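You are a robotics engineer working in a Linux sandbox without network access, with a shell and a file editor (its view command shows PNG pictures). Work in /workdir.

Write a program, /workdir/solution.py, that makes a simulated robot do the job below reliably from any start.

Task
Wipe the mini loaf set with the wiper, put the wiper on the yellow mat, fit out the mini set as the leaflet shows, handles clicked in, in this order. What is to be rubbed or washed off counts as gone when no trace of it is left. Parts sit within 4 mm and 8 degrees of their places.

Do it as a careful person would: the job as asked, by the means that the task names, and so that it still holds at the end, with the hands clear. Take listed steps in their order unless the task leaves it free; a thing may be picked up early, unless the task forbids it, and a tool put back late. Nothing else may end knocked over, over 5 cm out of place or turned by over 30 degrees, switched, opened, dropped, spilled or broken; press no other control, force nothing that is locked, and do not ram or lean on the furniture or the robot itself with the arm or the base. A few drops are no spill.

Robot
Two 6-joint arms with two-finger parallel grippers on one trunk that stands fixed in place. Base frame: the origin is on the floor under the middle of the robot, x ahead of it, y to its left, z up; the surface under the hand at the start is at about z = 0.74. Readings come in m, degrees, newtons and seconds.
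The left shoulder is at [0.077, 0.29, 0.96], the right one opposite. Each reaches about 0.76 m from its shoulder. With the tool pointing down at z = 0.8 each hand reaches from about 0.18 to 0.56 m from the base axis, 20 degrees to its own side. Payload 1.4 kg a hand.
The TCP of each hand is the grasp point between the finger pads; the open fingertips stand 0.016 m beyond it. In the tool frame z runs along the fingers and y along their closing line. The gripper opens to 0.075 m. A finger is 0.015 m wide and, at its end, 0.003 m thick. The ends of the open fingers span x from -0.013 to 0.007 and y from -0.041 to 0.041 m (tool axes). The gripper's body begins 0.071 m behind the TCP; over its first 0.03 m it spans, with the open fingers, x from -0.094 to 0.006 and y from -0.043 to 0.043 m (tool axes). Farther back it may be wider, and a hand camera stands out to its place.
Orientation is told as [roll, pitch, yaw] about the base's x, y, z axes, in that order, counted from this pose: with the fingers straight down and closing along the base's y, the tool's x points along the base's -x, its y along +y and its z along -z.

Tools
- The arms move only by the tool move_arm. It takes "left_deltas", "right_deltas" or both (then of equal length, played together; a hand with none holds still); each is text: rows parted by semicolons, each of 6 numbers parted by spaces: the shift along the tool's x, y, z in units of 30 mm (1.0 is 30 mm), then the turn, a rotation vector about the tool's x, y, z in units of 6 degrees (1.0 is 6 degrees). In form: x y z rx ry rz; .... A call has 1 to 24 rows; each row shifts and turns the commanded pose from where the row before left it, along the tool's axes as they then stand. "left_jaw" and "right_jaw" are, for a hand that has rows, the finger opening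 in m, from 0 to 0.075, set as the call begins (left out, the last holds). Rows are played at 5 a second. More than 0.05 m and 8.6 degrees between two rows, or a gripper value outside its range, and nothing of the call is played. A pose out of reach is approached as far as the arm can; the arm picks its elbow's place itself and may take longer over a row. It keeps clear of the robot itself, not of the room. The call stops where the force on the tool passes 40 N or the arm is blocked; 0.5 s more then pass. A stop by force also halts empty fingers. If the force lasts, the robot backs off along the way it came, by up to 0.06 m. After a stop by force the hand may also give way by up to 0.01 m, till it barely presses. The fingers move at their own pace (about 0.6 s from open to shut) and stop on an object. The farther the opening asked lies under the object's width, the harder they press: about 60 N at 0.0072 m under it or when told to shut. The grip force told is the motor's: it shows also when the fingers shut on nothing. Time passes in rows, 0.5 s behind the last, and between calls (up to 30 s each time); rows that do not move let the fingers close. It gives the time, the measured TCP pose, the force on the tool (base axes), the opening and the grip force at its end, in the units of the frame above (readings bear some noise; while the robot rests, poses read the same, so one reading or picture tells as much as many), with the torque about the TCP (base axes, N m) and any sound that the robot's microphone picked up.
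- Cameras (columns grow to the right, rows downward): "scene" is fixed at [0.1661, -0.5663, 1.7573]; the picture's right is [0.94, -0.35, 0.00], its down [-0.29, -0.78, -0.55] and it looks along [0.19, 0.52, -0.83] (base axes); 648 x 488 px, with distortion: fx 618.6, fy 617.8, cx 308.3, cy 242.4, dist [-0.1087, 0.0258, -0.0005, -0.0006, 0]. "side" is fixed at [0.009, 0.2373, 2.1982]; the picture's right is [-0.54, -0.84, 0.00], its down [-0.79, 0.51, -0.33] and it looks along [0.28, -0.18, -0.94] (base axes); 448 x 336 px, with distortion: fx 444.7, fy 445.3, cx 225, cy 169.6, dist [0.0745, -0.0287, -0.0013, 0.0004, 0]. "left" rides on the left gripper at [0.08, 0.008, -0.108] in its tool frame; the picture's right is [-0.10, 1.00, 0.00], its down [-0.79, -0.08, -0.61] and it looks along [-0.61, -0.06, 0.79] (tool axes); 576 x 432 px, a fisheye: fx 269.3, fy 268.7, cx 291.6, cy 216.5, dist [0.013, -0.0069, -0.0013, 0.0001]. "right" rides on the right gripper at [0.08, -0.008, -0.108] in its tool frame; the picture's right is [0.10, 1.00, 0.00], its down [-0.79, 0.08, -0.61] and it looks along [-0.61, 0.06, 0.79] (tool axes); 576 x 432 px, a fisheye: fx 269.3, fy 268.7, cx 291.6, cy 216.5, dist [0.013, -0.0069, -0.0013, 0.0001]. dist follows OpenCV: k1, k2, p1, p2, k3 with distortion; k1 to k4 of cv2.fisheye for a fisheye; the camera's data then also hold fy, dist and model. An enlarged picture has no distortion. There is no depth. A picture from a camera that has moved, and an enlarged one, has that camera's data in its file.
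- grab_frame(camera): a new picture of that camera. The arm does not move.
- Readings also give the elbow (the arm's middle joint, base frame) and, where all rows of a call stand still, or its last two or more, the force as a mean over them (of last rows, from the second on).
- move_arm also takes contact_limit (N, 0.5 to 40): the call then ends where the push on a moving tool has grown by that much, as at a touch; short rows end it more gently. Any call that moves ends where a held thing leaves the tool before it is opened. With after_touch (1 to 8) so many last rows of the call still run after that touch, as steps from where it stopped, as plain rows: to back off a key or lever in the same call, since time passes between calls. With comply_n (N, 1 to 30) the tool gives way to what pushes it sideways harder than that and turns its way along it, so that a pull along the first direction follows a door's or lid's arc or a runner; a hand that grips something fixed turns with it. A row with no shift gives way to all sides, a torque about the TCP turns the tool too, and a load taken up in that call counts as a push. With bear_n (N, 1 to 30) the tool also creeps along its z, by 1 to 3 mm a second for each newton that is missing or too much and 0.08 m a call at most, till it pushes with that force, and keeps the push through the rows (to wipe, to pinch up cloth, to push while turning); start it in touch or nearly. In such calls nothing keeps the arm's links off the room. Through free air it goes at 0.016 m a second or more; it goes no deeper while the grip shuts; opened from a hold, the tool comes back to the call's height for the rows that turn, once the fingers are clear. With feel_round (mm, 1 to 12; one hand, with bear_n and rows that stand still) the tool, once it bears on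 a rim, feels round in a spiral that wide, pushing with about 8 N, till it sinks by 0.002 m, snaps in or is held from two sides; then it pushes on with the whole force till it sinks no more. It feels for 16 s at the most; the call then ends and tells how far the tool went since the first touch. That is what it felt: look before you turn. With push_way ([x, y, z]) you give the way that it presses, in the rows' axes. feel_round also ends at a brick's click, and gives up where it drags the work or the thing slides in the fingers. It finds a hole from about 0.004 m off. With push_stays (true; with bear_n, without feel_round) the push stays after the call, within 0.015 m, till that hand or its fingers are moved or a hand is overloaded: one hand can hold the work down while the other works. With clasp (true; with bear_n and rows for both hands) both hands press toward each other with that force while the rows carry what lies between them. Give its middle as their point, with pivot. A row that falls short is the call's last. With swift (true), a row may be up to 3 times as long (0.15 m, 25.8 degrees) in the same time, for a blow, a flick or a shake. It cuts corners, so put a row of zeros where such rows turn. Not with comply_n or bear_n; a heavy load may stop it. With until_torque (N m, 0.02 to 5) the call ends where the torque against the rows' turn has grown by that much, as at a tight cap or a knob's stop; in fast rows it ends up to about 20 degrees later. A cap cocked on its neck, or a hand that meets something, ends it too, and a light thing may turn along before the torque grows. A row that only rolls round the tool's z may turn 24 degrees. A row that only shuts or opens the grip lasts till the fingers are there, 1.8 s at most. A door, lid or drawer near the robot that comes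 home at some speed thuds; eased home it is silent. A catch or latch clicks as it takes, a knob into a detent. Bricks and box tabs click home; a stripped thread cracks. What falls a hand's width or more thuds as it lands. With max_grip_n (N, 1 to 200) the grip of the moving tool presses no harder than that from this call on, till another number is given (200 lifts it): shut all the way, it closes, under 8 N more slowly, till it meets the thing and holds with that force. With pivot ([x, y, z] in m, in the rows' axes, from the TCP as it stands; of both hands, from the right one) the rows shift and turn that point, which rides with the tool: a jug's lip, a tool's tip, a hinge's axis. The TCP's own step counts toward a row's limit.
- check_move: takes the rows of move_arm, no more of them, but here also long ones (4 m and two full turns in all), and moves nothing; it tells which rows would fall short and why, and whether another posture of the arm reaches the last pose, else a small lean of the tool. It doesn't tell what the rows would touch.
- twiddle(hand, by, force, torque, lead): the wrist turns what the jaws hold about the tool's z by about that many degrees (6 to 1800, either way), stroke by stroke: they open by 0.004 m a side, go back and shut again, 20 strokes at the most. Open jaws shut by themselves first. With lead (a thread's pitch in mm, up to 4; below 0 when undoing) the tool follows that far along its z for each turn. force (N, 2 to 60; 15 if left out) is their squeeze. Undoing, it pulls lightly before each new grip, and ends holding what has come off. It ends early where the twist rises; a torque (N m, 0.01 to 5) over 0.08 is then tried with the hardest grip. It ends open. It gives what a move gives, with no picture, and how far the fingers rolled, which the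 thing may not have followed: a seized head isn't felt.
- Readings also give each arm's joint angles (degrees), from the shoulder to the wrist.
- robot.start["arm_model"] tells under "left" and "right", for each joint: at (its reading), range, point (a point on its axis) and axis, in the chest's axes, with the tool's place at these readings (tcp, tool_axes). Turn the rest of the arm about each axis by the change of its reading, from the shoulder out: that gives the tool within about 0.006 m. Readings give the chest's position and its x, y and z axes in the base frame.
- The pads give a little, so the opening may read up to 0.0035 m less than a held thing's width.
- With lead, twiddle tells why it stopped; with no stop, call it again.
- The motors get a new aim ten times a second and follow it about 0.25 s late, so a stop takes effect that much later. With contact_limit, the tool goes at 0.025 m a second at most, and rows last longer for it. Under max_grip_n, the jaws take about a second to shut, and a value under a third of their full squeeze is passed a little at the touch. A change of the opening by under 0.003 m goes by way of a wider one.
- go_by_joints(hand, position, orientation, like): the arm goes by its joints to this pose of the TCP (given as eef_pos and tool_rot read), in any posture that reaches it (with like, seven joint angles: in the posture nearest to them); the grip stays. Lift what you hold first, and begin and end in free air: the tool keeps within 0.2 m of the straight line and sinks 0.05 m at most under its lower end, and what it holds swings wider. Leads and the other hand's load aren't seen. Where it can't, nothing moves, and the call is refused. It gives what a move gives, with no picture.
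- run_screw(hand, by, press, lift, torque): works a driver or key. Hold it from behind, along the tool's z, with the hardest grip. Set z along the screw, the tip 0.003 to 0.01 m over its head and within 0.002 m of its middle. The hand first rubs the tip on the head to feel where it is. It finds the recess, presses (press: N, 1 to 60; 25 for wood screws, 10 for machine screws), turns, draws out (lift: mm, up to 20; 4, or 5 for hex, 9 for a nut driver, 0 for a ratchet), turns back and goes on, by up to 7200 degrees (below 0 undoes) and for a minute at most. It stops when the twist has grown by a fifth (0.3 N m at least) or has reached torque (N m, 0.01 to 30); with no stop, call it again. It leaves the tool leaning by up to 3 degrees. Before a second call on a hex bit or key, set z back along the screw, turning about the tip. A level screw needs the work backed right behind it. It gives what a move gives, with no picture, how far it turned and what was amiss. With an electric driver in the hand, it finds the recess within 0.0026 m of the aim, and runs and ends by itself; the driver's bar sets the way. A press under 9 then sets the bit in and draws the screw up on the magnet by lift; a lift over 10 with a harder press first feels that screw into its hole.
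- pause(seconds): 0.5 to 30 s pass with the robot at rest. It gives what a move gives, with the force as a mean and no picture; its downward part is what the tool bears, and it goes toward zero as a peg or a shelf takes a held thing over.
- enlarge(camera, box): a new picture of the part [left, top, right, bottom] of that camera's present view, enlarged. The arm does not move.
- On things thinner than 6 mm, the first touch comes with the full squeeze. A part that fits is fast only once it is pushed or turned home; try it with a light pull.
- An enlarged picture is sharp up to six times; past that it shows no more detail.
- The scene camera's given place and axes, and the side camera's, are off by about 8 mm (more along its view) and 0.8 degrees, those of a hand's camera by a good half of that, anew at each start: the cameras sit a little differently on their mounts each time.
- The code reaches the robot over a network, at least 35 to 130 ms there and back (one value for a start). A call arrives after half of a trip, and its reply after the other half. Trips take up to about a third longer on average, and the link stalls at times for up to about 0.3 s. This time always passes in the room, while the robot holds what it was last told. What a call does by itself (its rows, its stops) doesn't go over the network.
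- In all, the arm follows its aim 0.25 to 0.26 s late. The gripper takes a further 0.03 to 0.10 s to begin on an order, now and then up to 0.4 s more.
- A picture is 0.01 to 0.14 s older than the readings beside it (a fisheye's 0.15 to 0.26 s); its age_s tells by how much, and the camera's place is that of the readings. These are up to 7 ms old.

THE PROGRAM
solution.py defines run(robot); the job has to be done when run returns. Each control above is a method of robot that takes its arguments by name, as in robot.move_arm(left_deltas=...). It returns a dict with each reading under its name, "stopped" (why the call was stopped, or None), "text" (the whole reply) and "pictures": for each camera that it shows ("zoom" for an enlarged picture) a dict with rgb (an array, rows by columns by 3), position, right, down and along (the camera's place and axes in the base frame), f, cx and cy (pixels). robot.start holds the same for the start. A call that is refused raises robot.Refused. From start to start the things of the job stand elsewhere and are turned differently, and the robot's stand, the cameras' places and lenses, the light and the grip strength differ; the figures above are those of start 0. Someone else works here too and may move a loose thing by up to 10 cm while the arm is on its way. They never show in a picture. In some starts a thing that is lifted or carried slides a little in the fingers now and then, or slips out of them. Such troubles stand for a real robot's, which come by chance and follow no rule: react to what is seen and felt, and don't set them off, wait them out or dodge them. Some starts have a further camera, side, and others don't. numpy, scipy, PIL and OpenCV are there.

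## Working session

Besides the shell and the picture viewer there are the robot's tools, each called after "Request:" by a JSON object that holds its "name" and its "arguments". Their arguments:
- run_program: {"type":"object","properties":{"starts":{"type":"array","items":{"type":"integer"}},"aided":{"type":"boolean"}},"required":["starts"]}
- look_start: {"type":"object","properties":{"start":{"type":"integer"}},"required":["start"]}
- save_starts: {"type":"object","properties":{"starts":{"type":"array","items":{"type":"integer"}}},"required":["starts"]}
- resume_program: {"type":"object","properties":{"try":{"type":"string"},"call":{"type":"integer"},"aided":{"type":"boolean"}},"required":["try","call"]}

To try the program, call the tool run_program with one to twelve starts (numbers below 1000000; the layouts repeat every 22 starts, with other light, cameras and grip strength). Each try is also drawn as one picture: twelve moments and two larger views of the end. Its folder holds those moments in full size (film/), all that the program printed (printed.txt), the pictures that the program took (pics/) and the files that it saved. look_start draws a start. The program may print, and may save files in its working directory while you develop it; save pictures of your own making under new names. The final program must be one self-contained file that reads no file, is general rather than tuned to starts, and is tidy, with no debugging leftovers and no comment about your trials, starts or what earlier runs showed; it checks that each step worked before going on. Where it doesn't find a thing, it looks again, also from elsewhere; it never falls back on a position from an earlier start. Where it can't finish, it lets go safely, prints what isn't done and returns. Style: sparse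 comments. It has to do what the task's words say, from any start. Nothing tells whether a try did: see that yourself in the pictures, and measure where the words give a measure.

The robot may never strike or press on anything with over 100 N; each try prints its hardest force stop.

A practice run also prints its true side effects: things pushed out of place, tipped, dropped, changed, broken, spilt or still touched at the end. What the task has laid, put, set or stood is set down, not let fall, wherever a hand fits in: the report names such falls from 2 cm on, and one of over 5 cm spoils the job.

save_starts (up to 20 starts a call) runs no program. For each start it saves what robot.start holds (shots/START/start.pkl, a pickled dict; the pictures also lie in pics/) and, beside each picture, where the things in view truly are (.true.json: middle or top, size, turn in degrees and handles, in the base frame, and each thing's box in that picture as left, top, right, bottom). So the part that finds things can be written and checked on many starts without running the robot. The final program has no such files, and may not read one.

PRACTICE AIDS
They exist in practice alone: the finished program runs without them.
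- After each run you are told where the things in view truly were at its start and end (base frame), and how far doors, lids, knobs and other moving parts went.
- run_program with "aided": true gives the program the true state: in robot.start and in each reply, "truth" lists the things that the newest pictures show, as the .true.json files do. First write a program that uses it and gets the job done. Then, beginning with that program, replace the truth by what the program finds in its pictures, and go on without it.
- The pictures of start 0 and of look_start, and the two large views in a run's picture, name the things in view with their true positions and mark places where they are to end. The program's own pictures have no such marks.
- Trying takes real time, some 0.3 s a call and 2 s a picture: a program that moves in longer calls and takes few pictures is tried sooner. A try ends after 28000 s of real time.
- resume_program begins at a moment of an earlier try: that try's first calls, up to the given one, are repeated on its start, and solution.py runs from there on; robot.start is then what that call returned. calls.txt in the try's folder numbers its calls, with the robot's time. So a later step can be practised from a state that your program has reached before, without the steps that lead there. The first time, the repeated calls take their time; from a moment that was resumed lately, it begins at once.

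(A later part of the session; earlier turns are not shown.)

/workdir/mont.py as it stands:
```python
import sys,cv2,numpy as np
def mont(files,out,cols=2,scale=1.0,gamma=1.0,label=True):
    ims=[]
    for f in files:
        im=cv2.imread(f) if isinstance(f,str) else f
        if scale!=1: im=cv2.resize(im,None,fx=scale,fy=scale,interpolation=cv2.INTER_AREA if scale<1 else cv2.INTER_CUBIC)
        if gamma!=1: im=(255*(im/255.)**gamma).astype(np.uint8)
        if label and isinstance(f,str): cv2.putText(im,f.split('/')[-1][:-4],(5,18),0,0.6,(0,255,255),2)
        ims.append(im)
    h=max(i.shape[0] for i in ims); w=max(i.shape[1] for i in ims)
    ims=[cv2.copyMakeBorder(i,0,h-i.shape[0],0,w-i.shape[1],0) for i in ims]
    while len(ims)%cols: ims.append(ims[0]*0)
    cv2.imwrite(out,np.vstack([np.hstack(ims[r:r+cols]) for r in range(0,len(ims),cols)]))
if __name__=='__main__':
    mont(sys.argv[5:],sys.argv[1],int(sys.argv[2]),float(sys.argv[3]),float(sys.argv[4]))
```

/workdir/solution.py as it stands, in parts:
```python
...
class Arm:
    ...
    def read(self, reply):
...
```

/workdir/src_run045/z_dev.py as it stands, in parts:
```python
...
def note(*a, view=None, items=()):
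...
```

View /workdir/tmp/c.png

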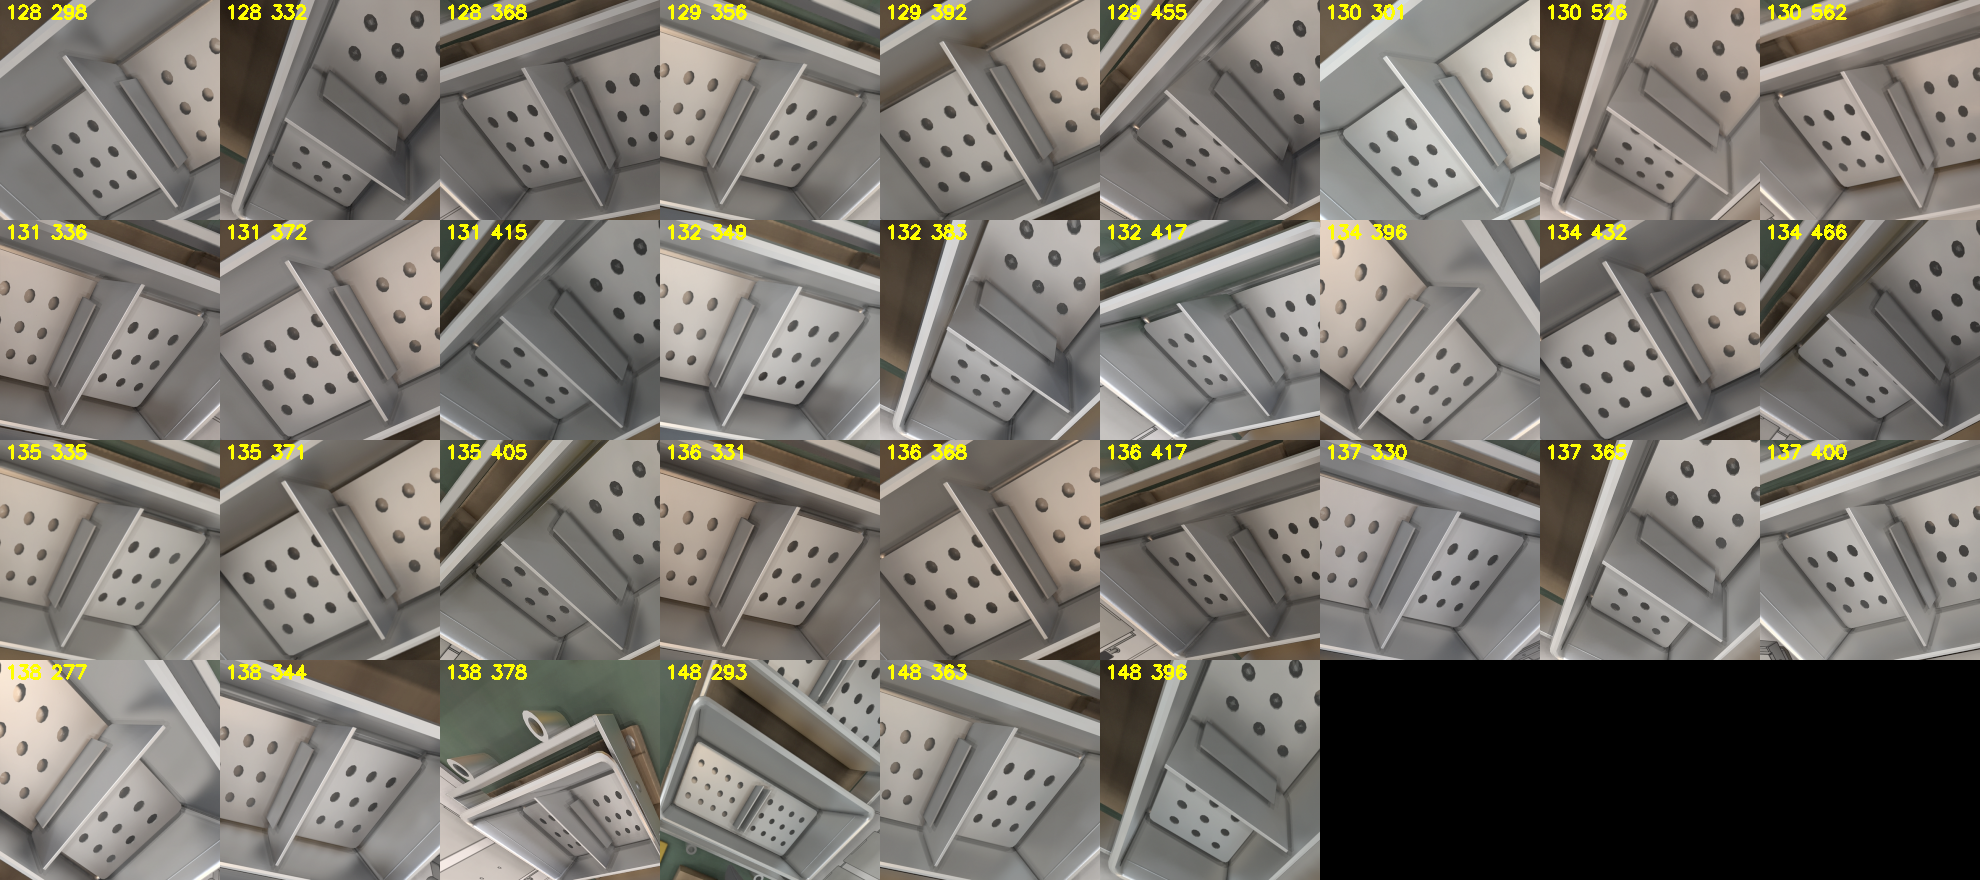

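View /workdir/tmp/a.png

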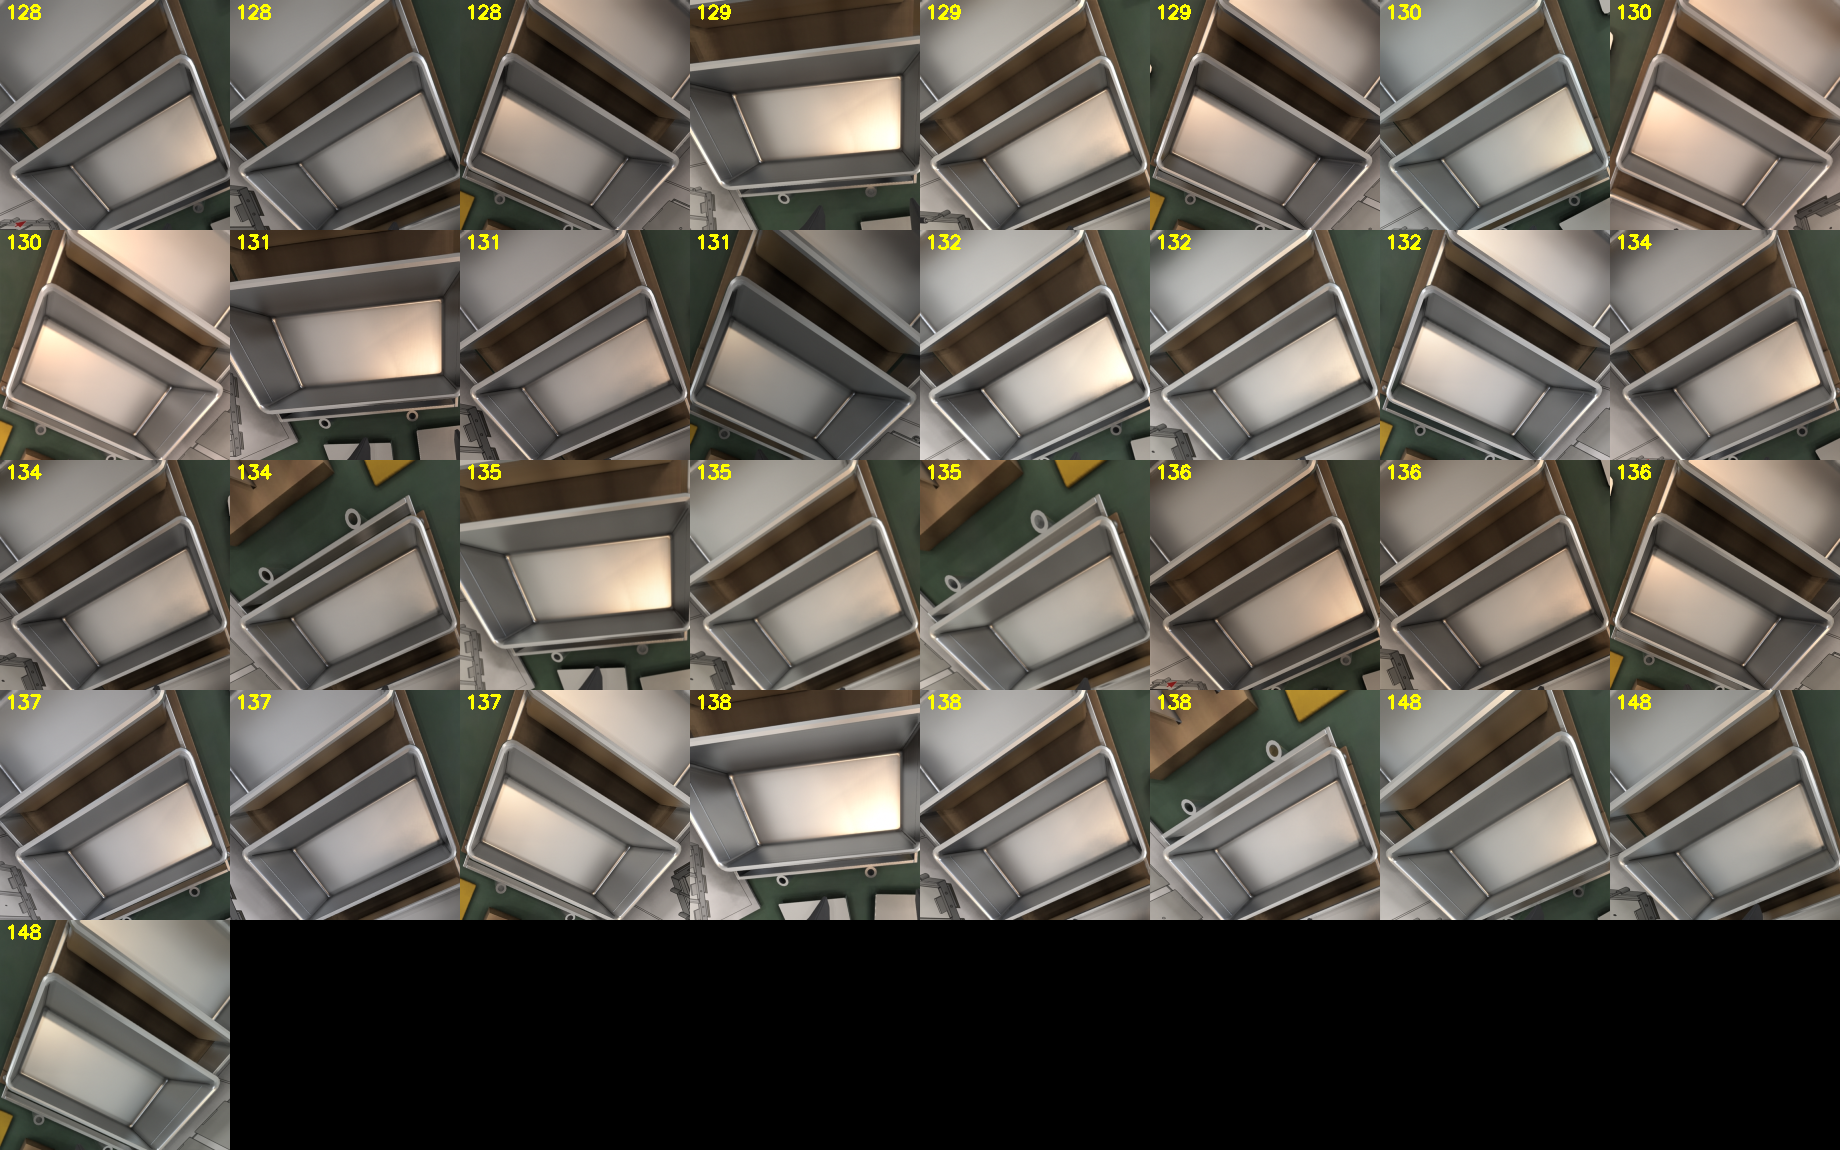

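View /workdir/runs/045_start133/film.png

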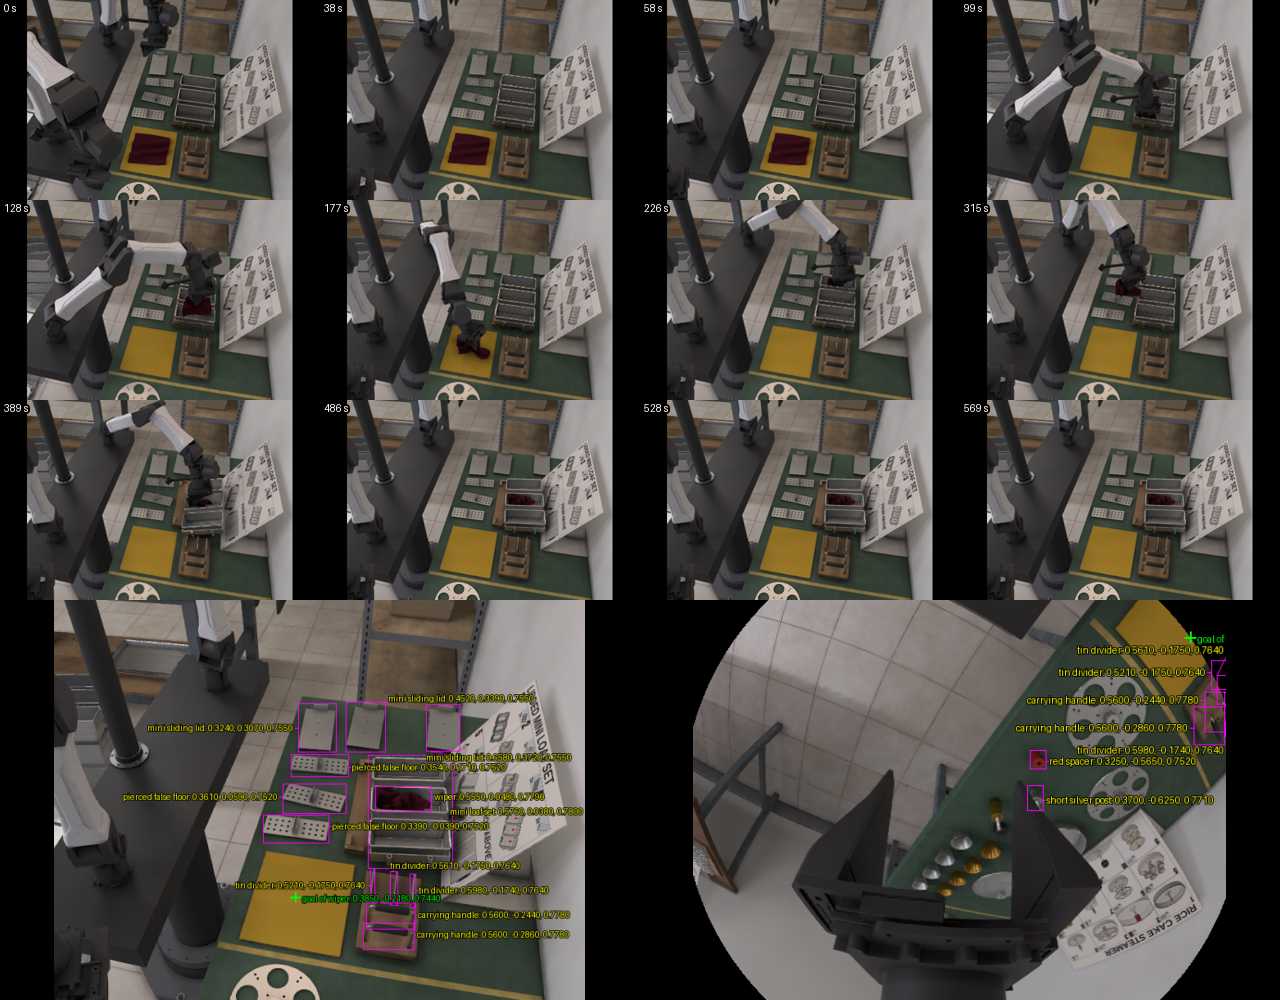

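```bash
cd /workdir; cat > w/m45.py <<'E'
import glob,cv2,os,numpy as np
from mont import mont
num=lambda f:int(os.path.basename(f).split('_')[0])
def files(s): return sorted(glob.glob('/workdir/runs/045_start%d/pics/*.png'%s),key=num)
def tile(s,f,w,h):
    im=cv2.resize(cv2.imread(f),(w,h),interpolation=cv2.INTER_AREA); im=(255*(im/255.)**0.75).astype(np.uint8)
    cv2.putText(im,'%d %s'%(s,os.path.basename(f)[:-4]),(5,18),0,0.55,(0,255,255),2); return im
out=[]
f148=files(148)
out.append(tile(148,[f for f in f148 if 'zoom' in f and num(f)<436][-1],460,345))
for s,ns in ((148,(436,237,260)),(134,(81,211,220,275)),(133,(89,191,250)),(130,(531,))):
    out+=[tile(s,[f for f in files(s) if num(f)==n][0],460,345) for n in ns]
mont(out,'/workdir/tmp/a.png',4)
out=[tile(130,f,225,180) for f in files(130) if 305<num(f)<531]
out+=[tile(129,f,225,180) for f in files(129) if 395<num(f)<460]
out+=[tile(133,f,225,180) for f in files(133) if 89<num(f)<250]
print(len(out)); mont(out,'/workdir/tmp/b.png',8)
E
./py w/m45.py
```

```text
58
```

View /workdir/tmp/a.png

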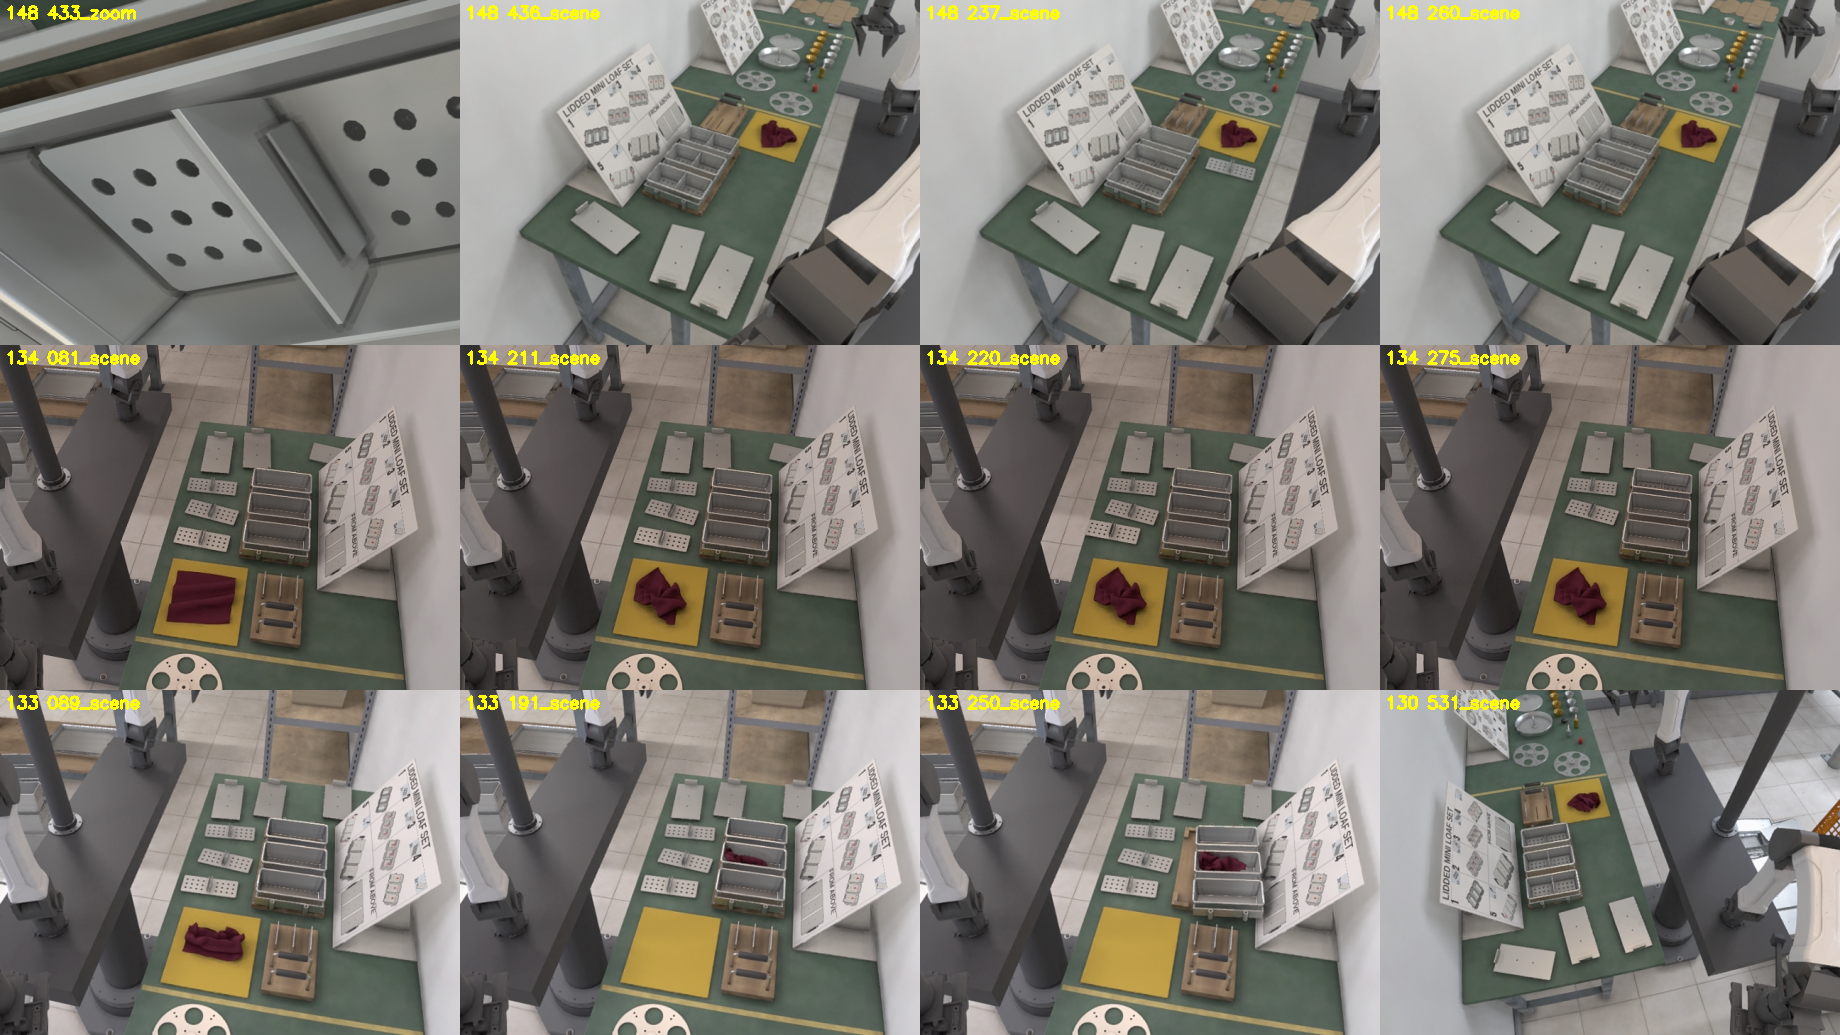

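View /workdir/tmp/b.png

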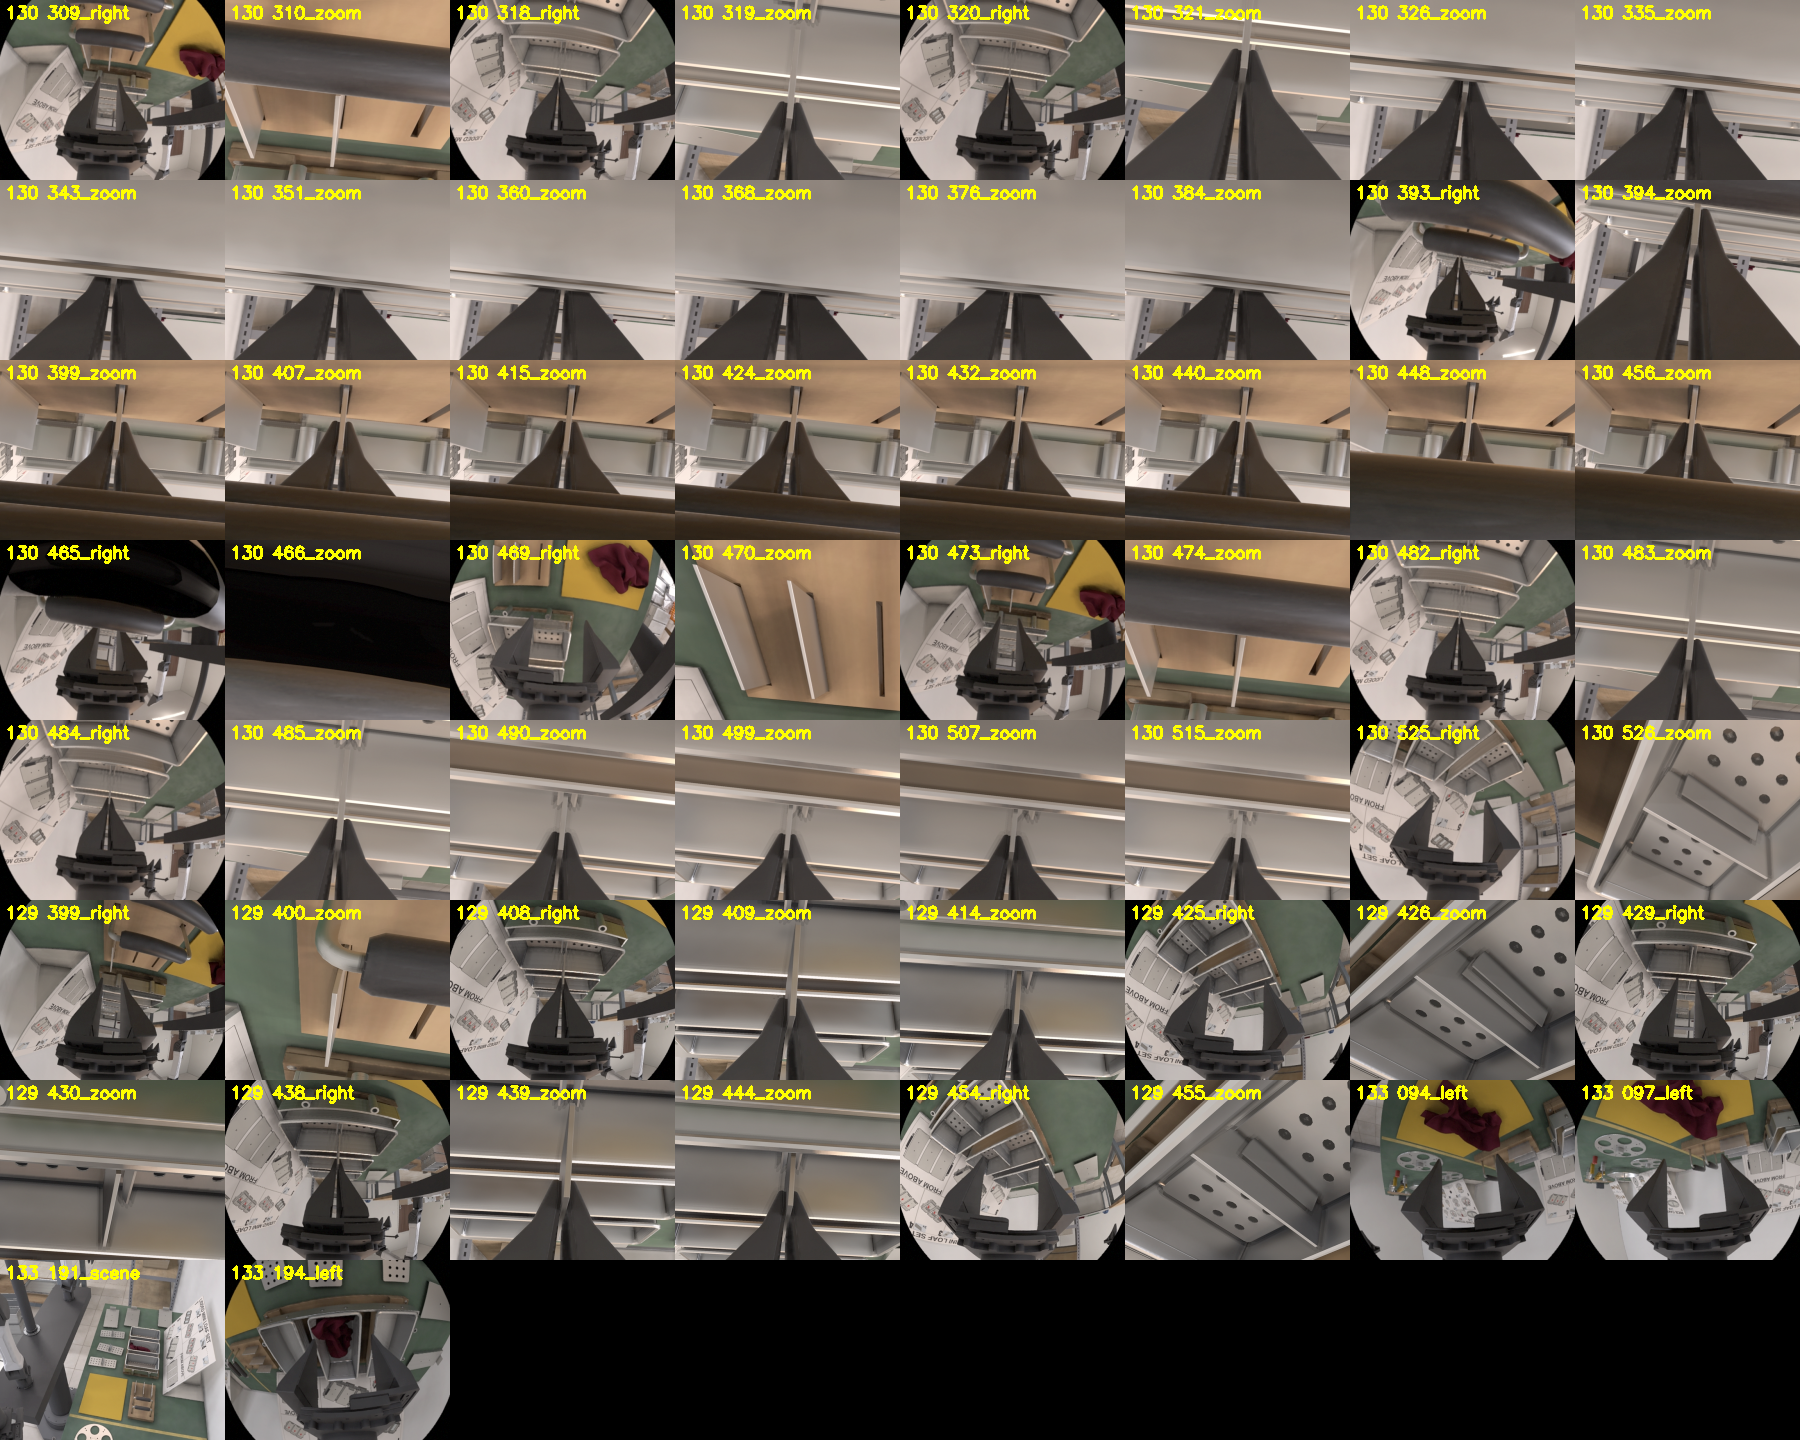

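```bash
cd /workdir; cmp solution.py runs/045_start148/solution.py && echo "same as tried"; grep -c "note(\|# dev\|open(\|pickle" solution.py; ./py mont.py tmp/a.png 5 0.6 0.75 $(ls runs/045_start148/pics/*.png | awk -F/ '{split($NF,a,"_"); if (a[1]+0>237 && a[1]+0<296) print}'); ls runs/045_start148/pics | grep png | awk -F_ '$1+0>=206 && $1+0<=296' | tr '\n' ' '
```

```text
same as tried
0
206_scene.png 210_left.png 211_zoom.png 219_left.png 220_zoom.png 232_right.png 233_zoom.png 237_scene.png 241_right.png 242_zoom.png 251_right.png 252_zoom.png 260_scene.png 263_right.png 266_right.png 269_right.png 273_right.png 276_right.png 279_right.png 282_right.png 285_right.png 289_right.png 292_right.png 293_zoom.png 296_scene.png 
```

View /workdir/tmp/a.png

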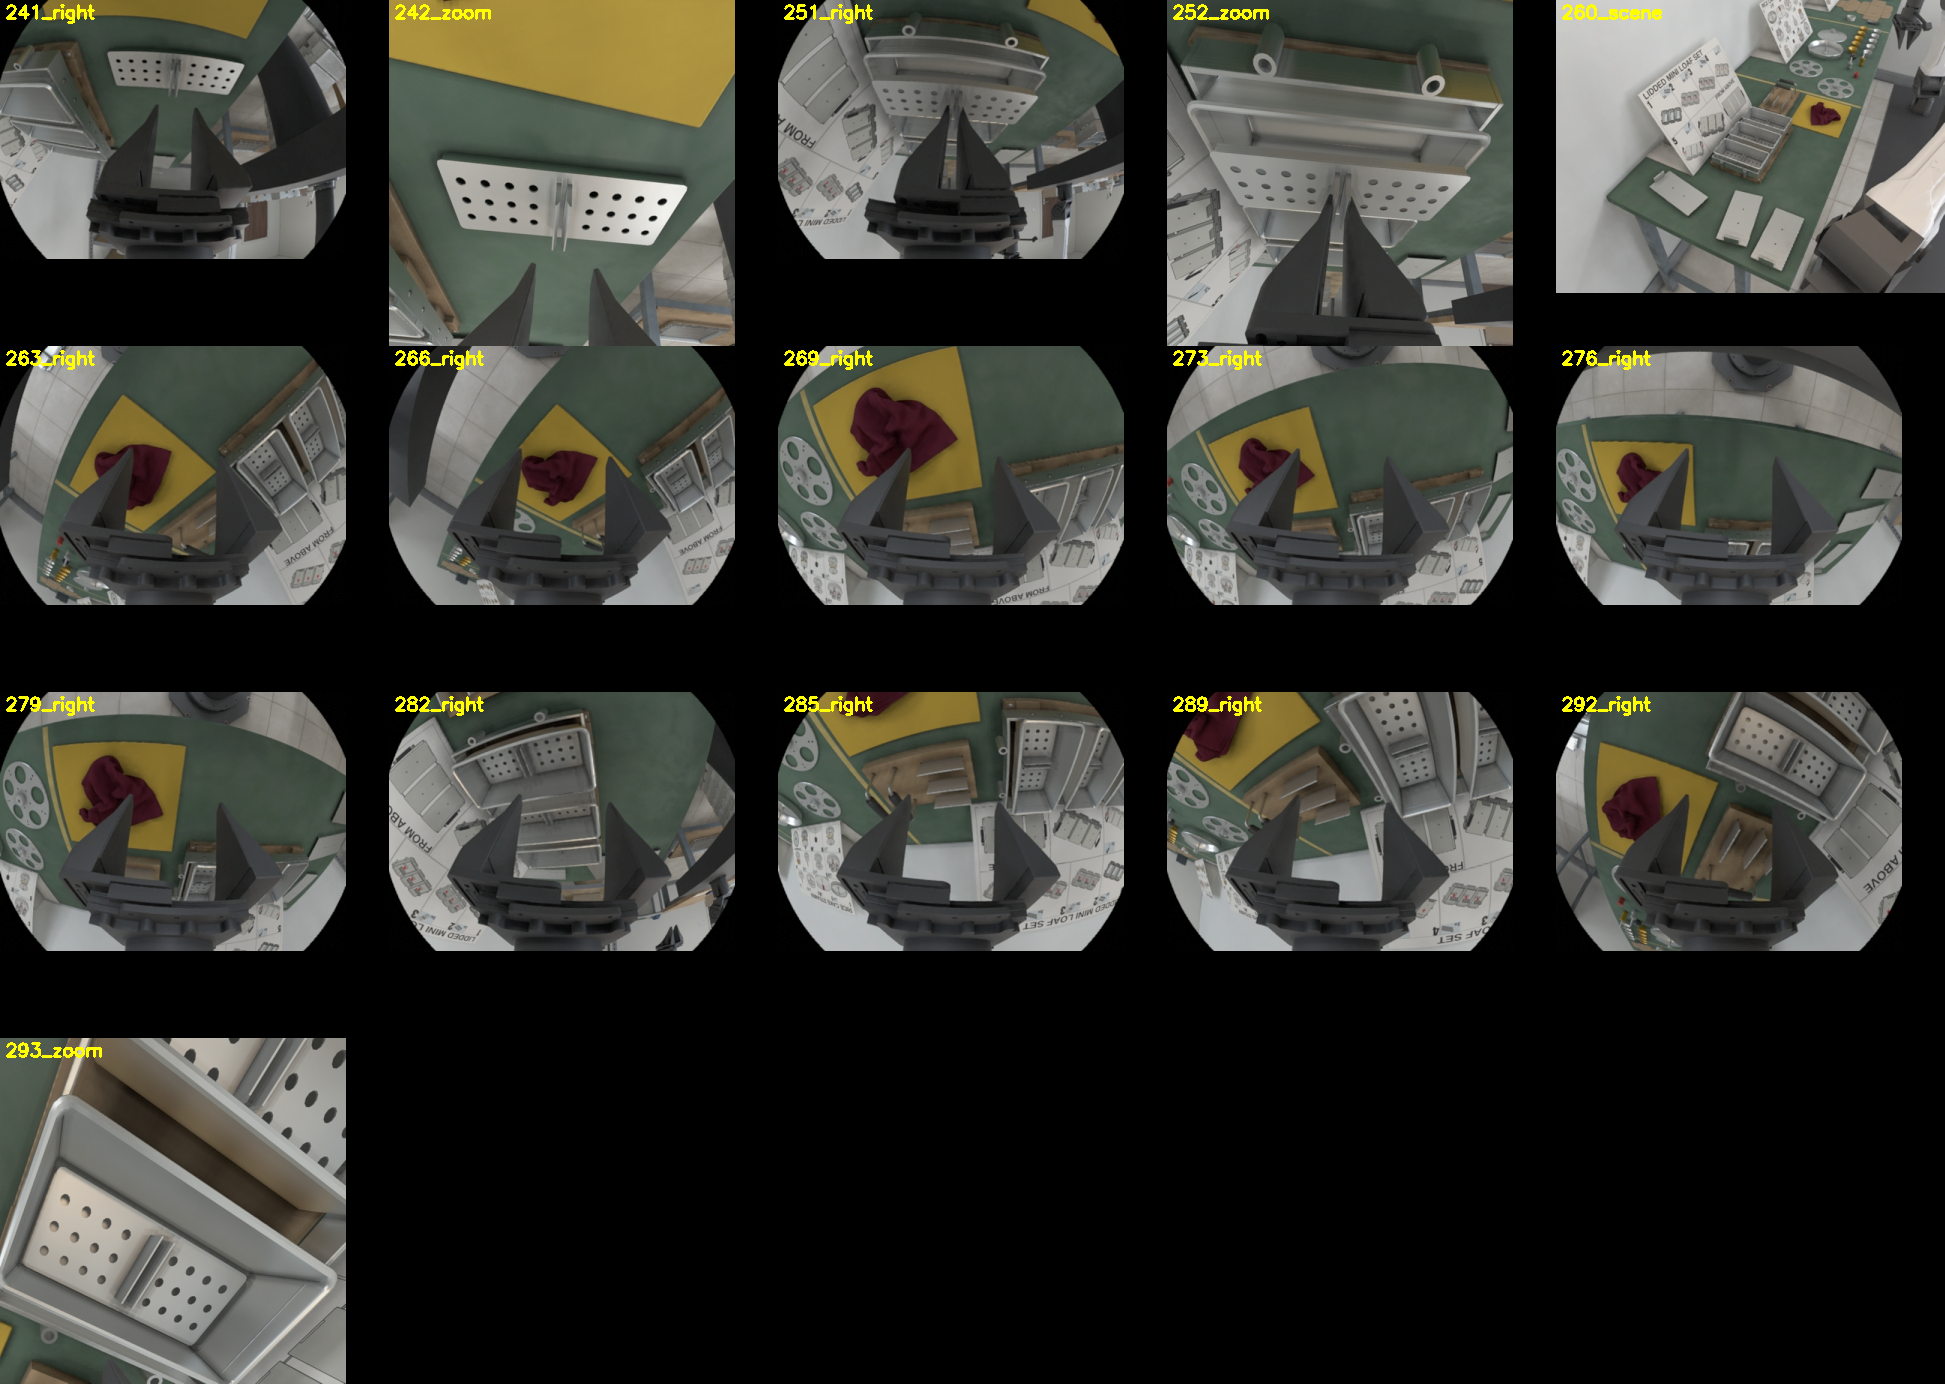

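```bash
cd /workdir && cmp solution.py old/final_045.py && echo same && python3 -c "import ast;ast.parse(open('solution.py').read());print('ok')" && wc -l solution.py
```

```text
same
ok
2189 solution.py
```

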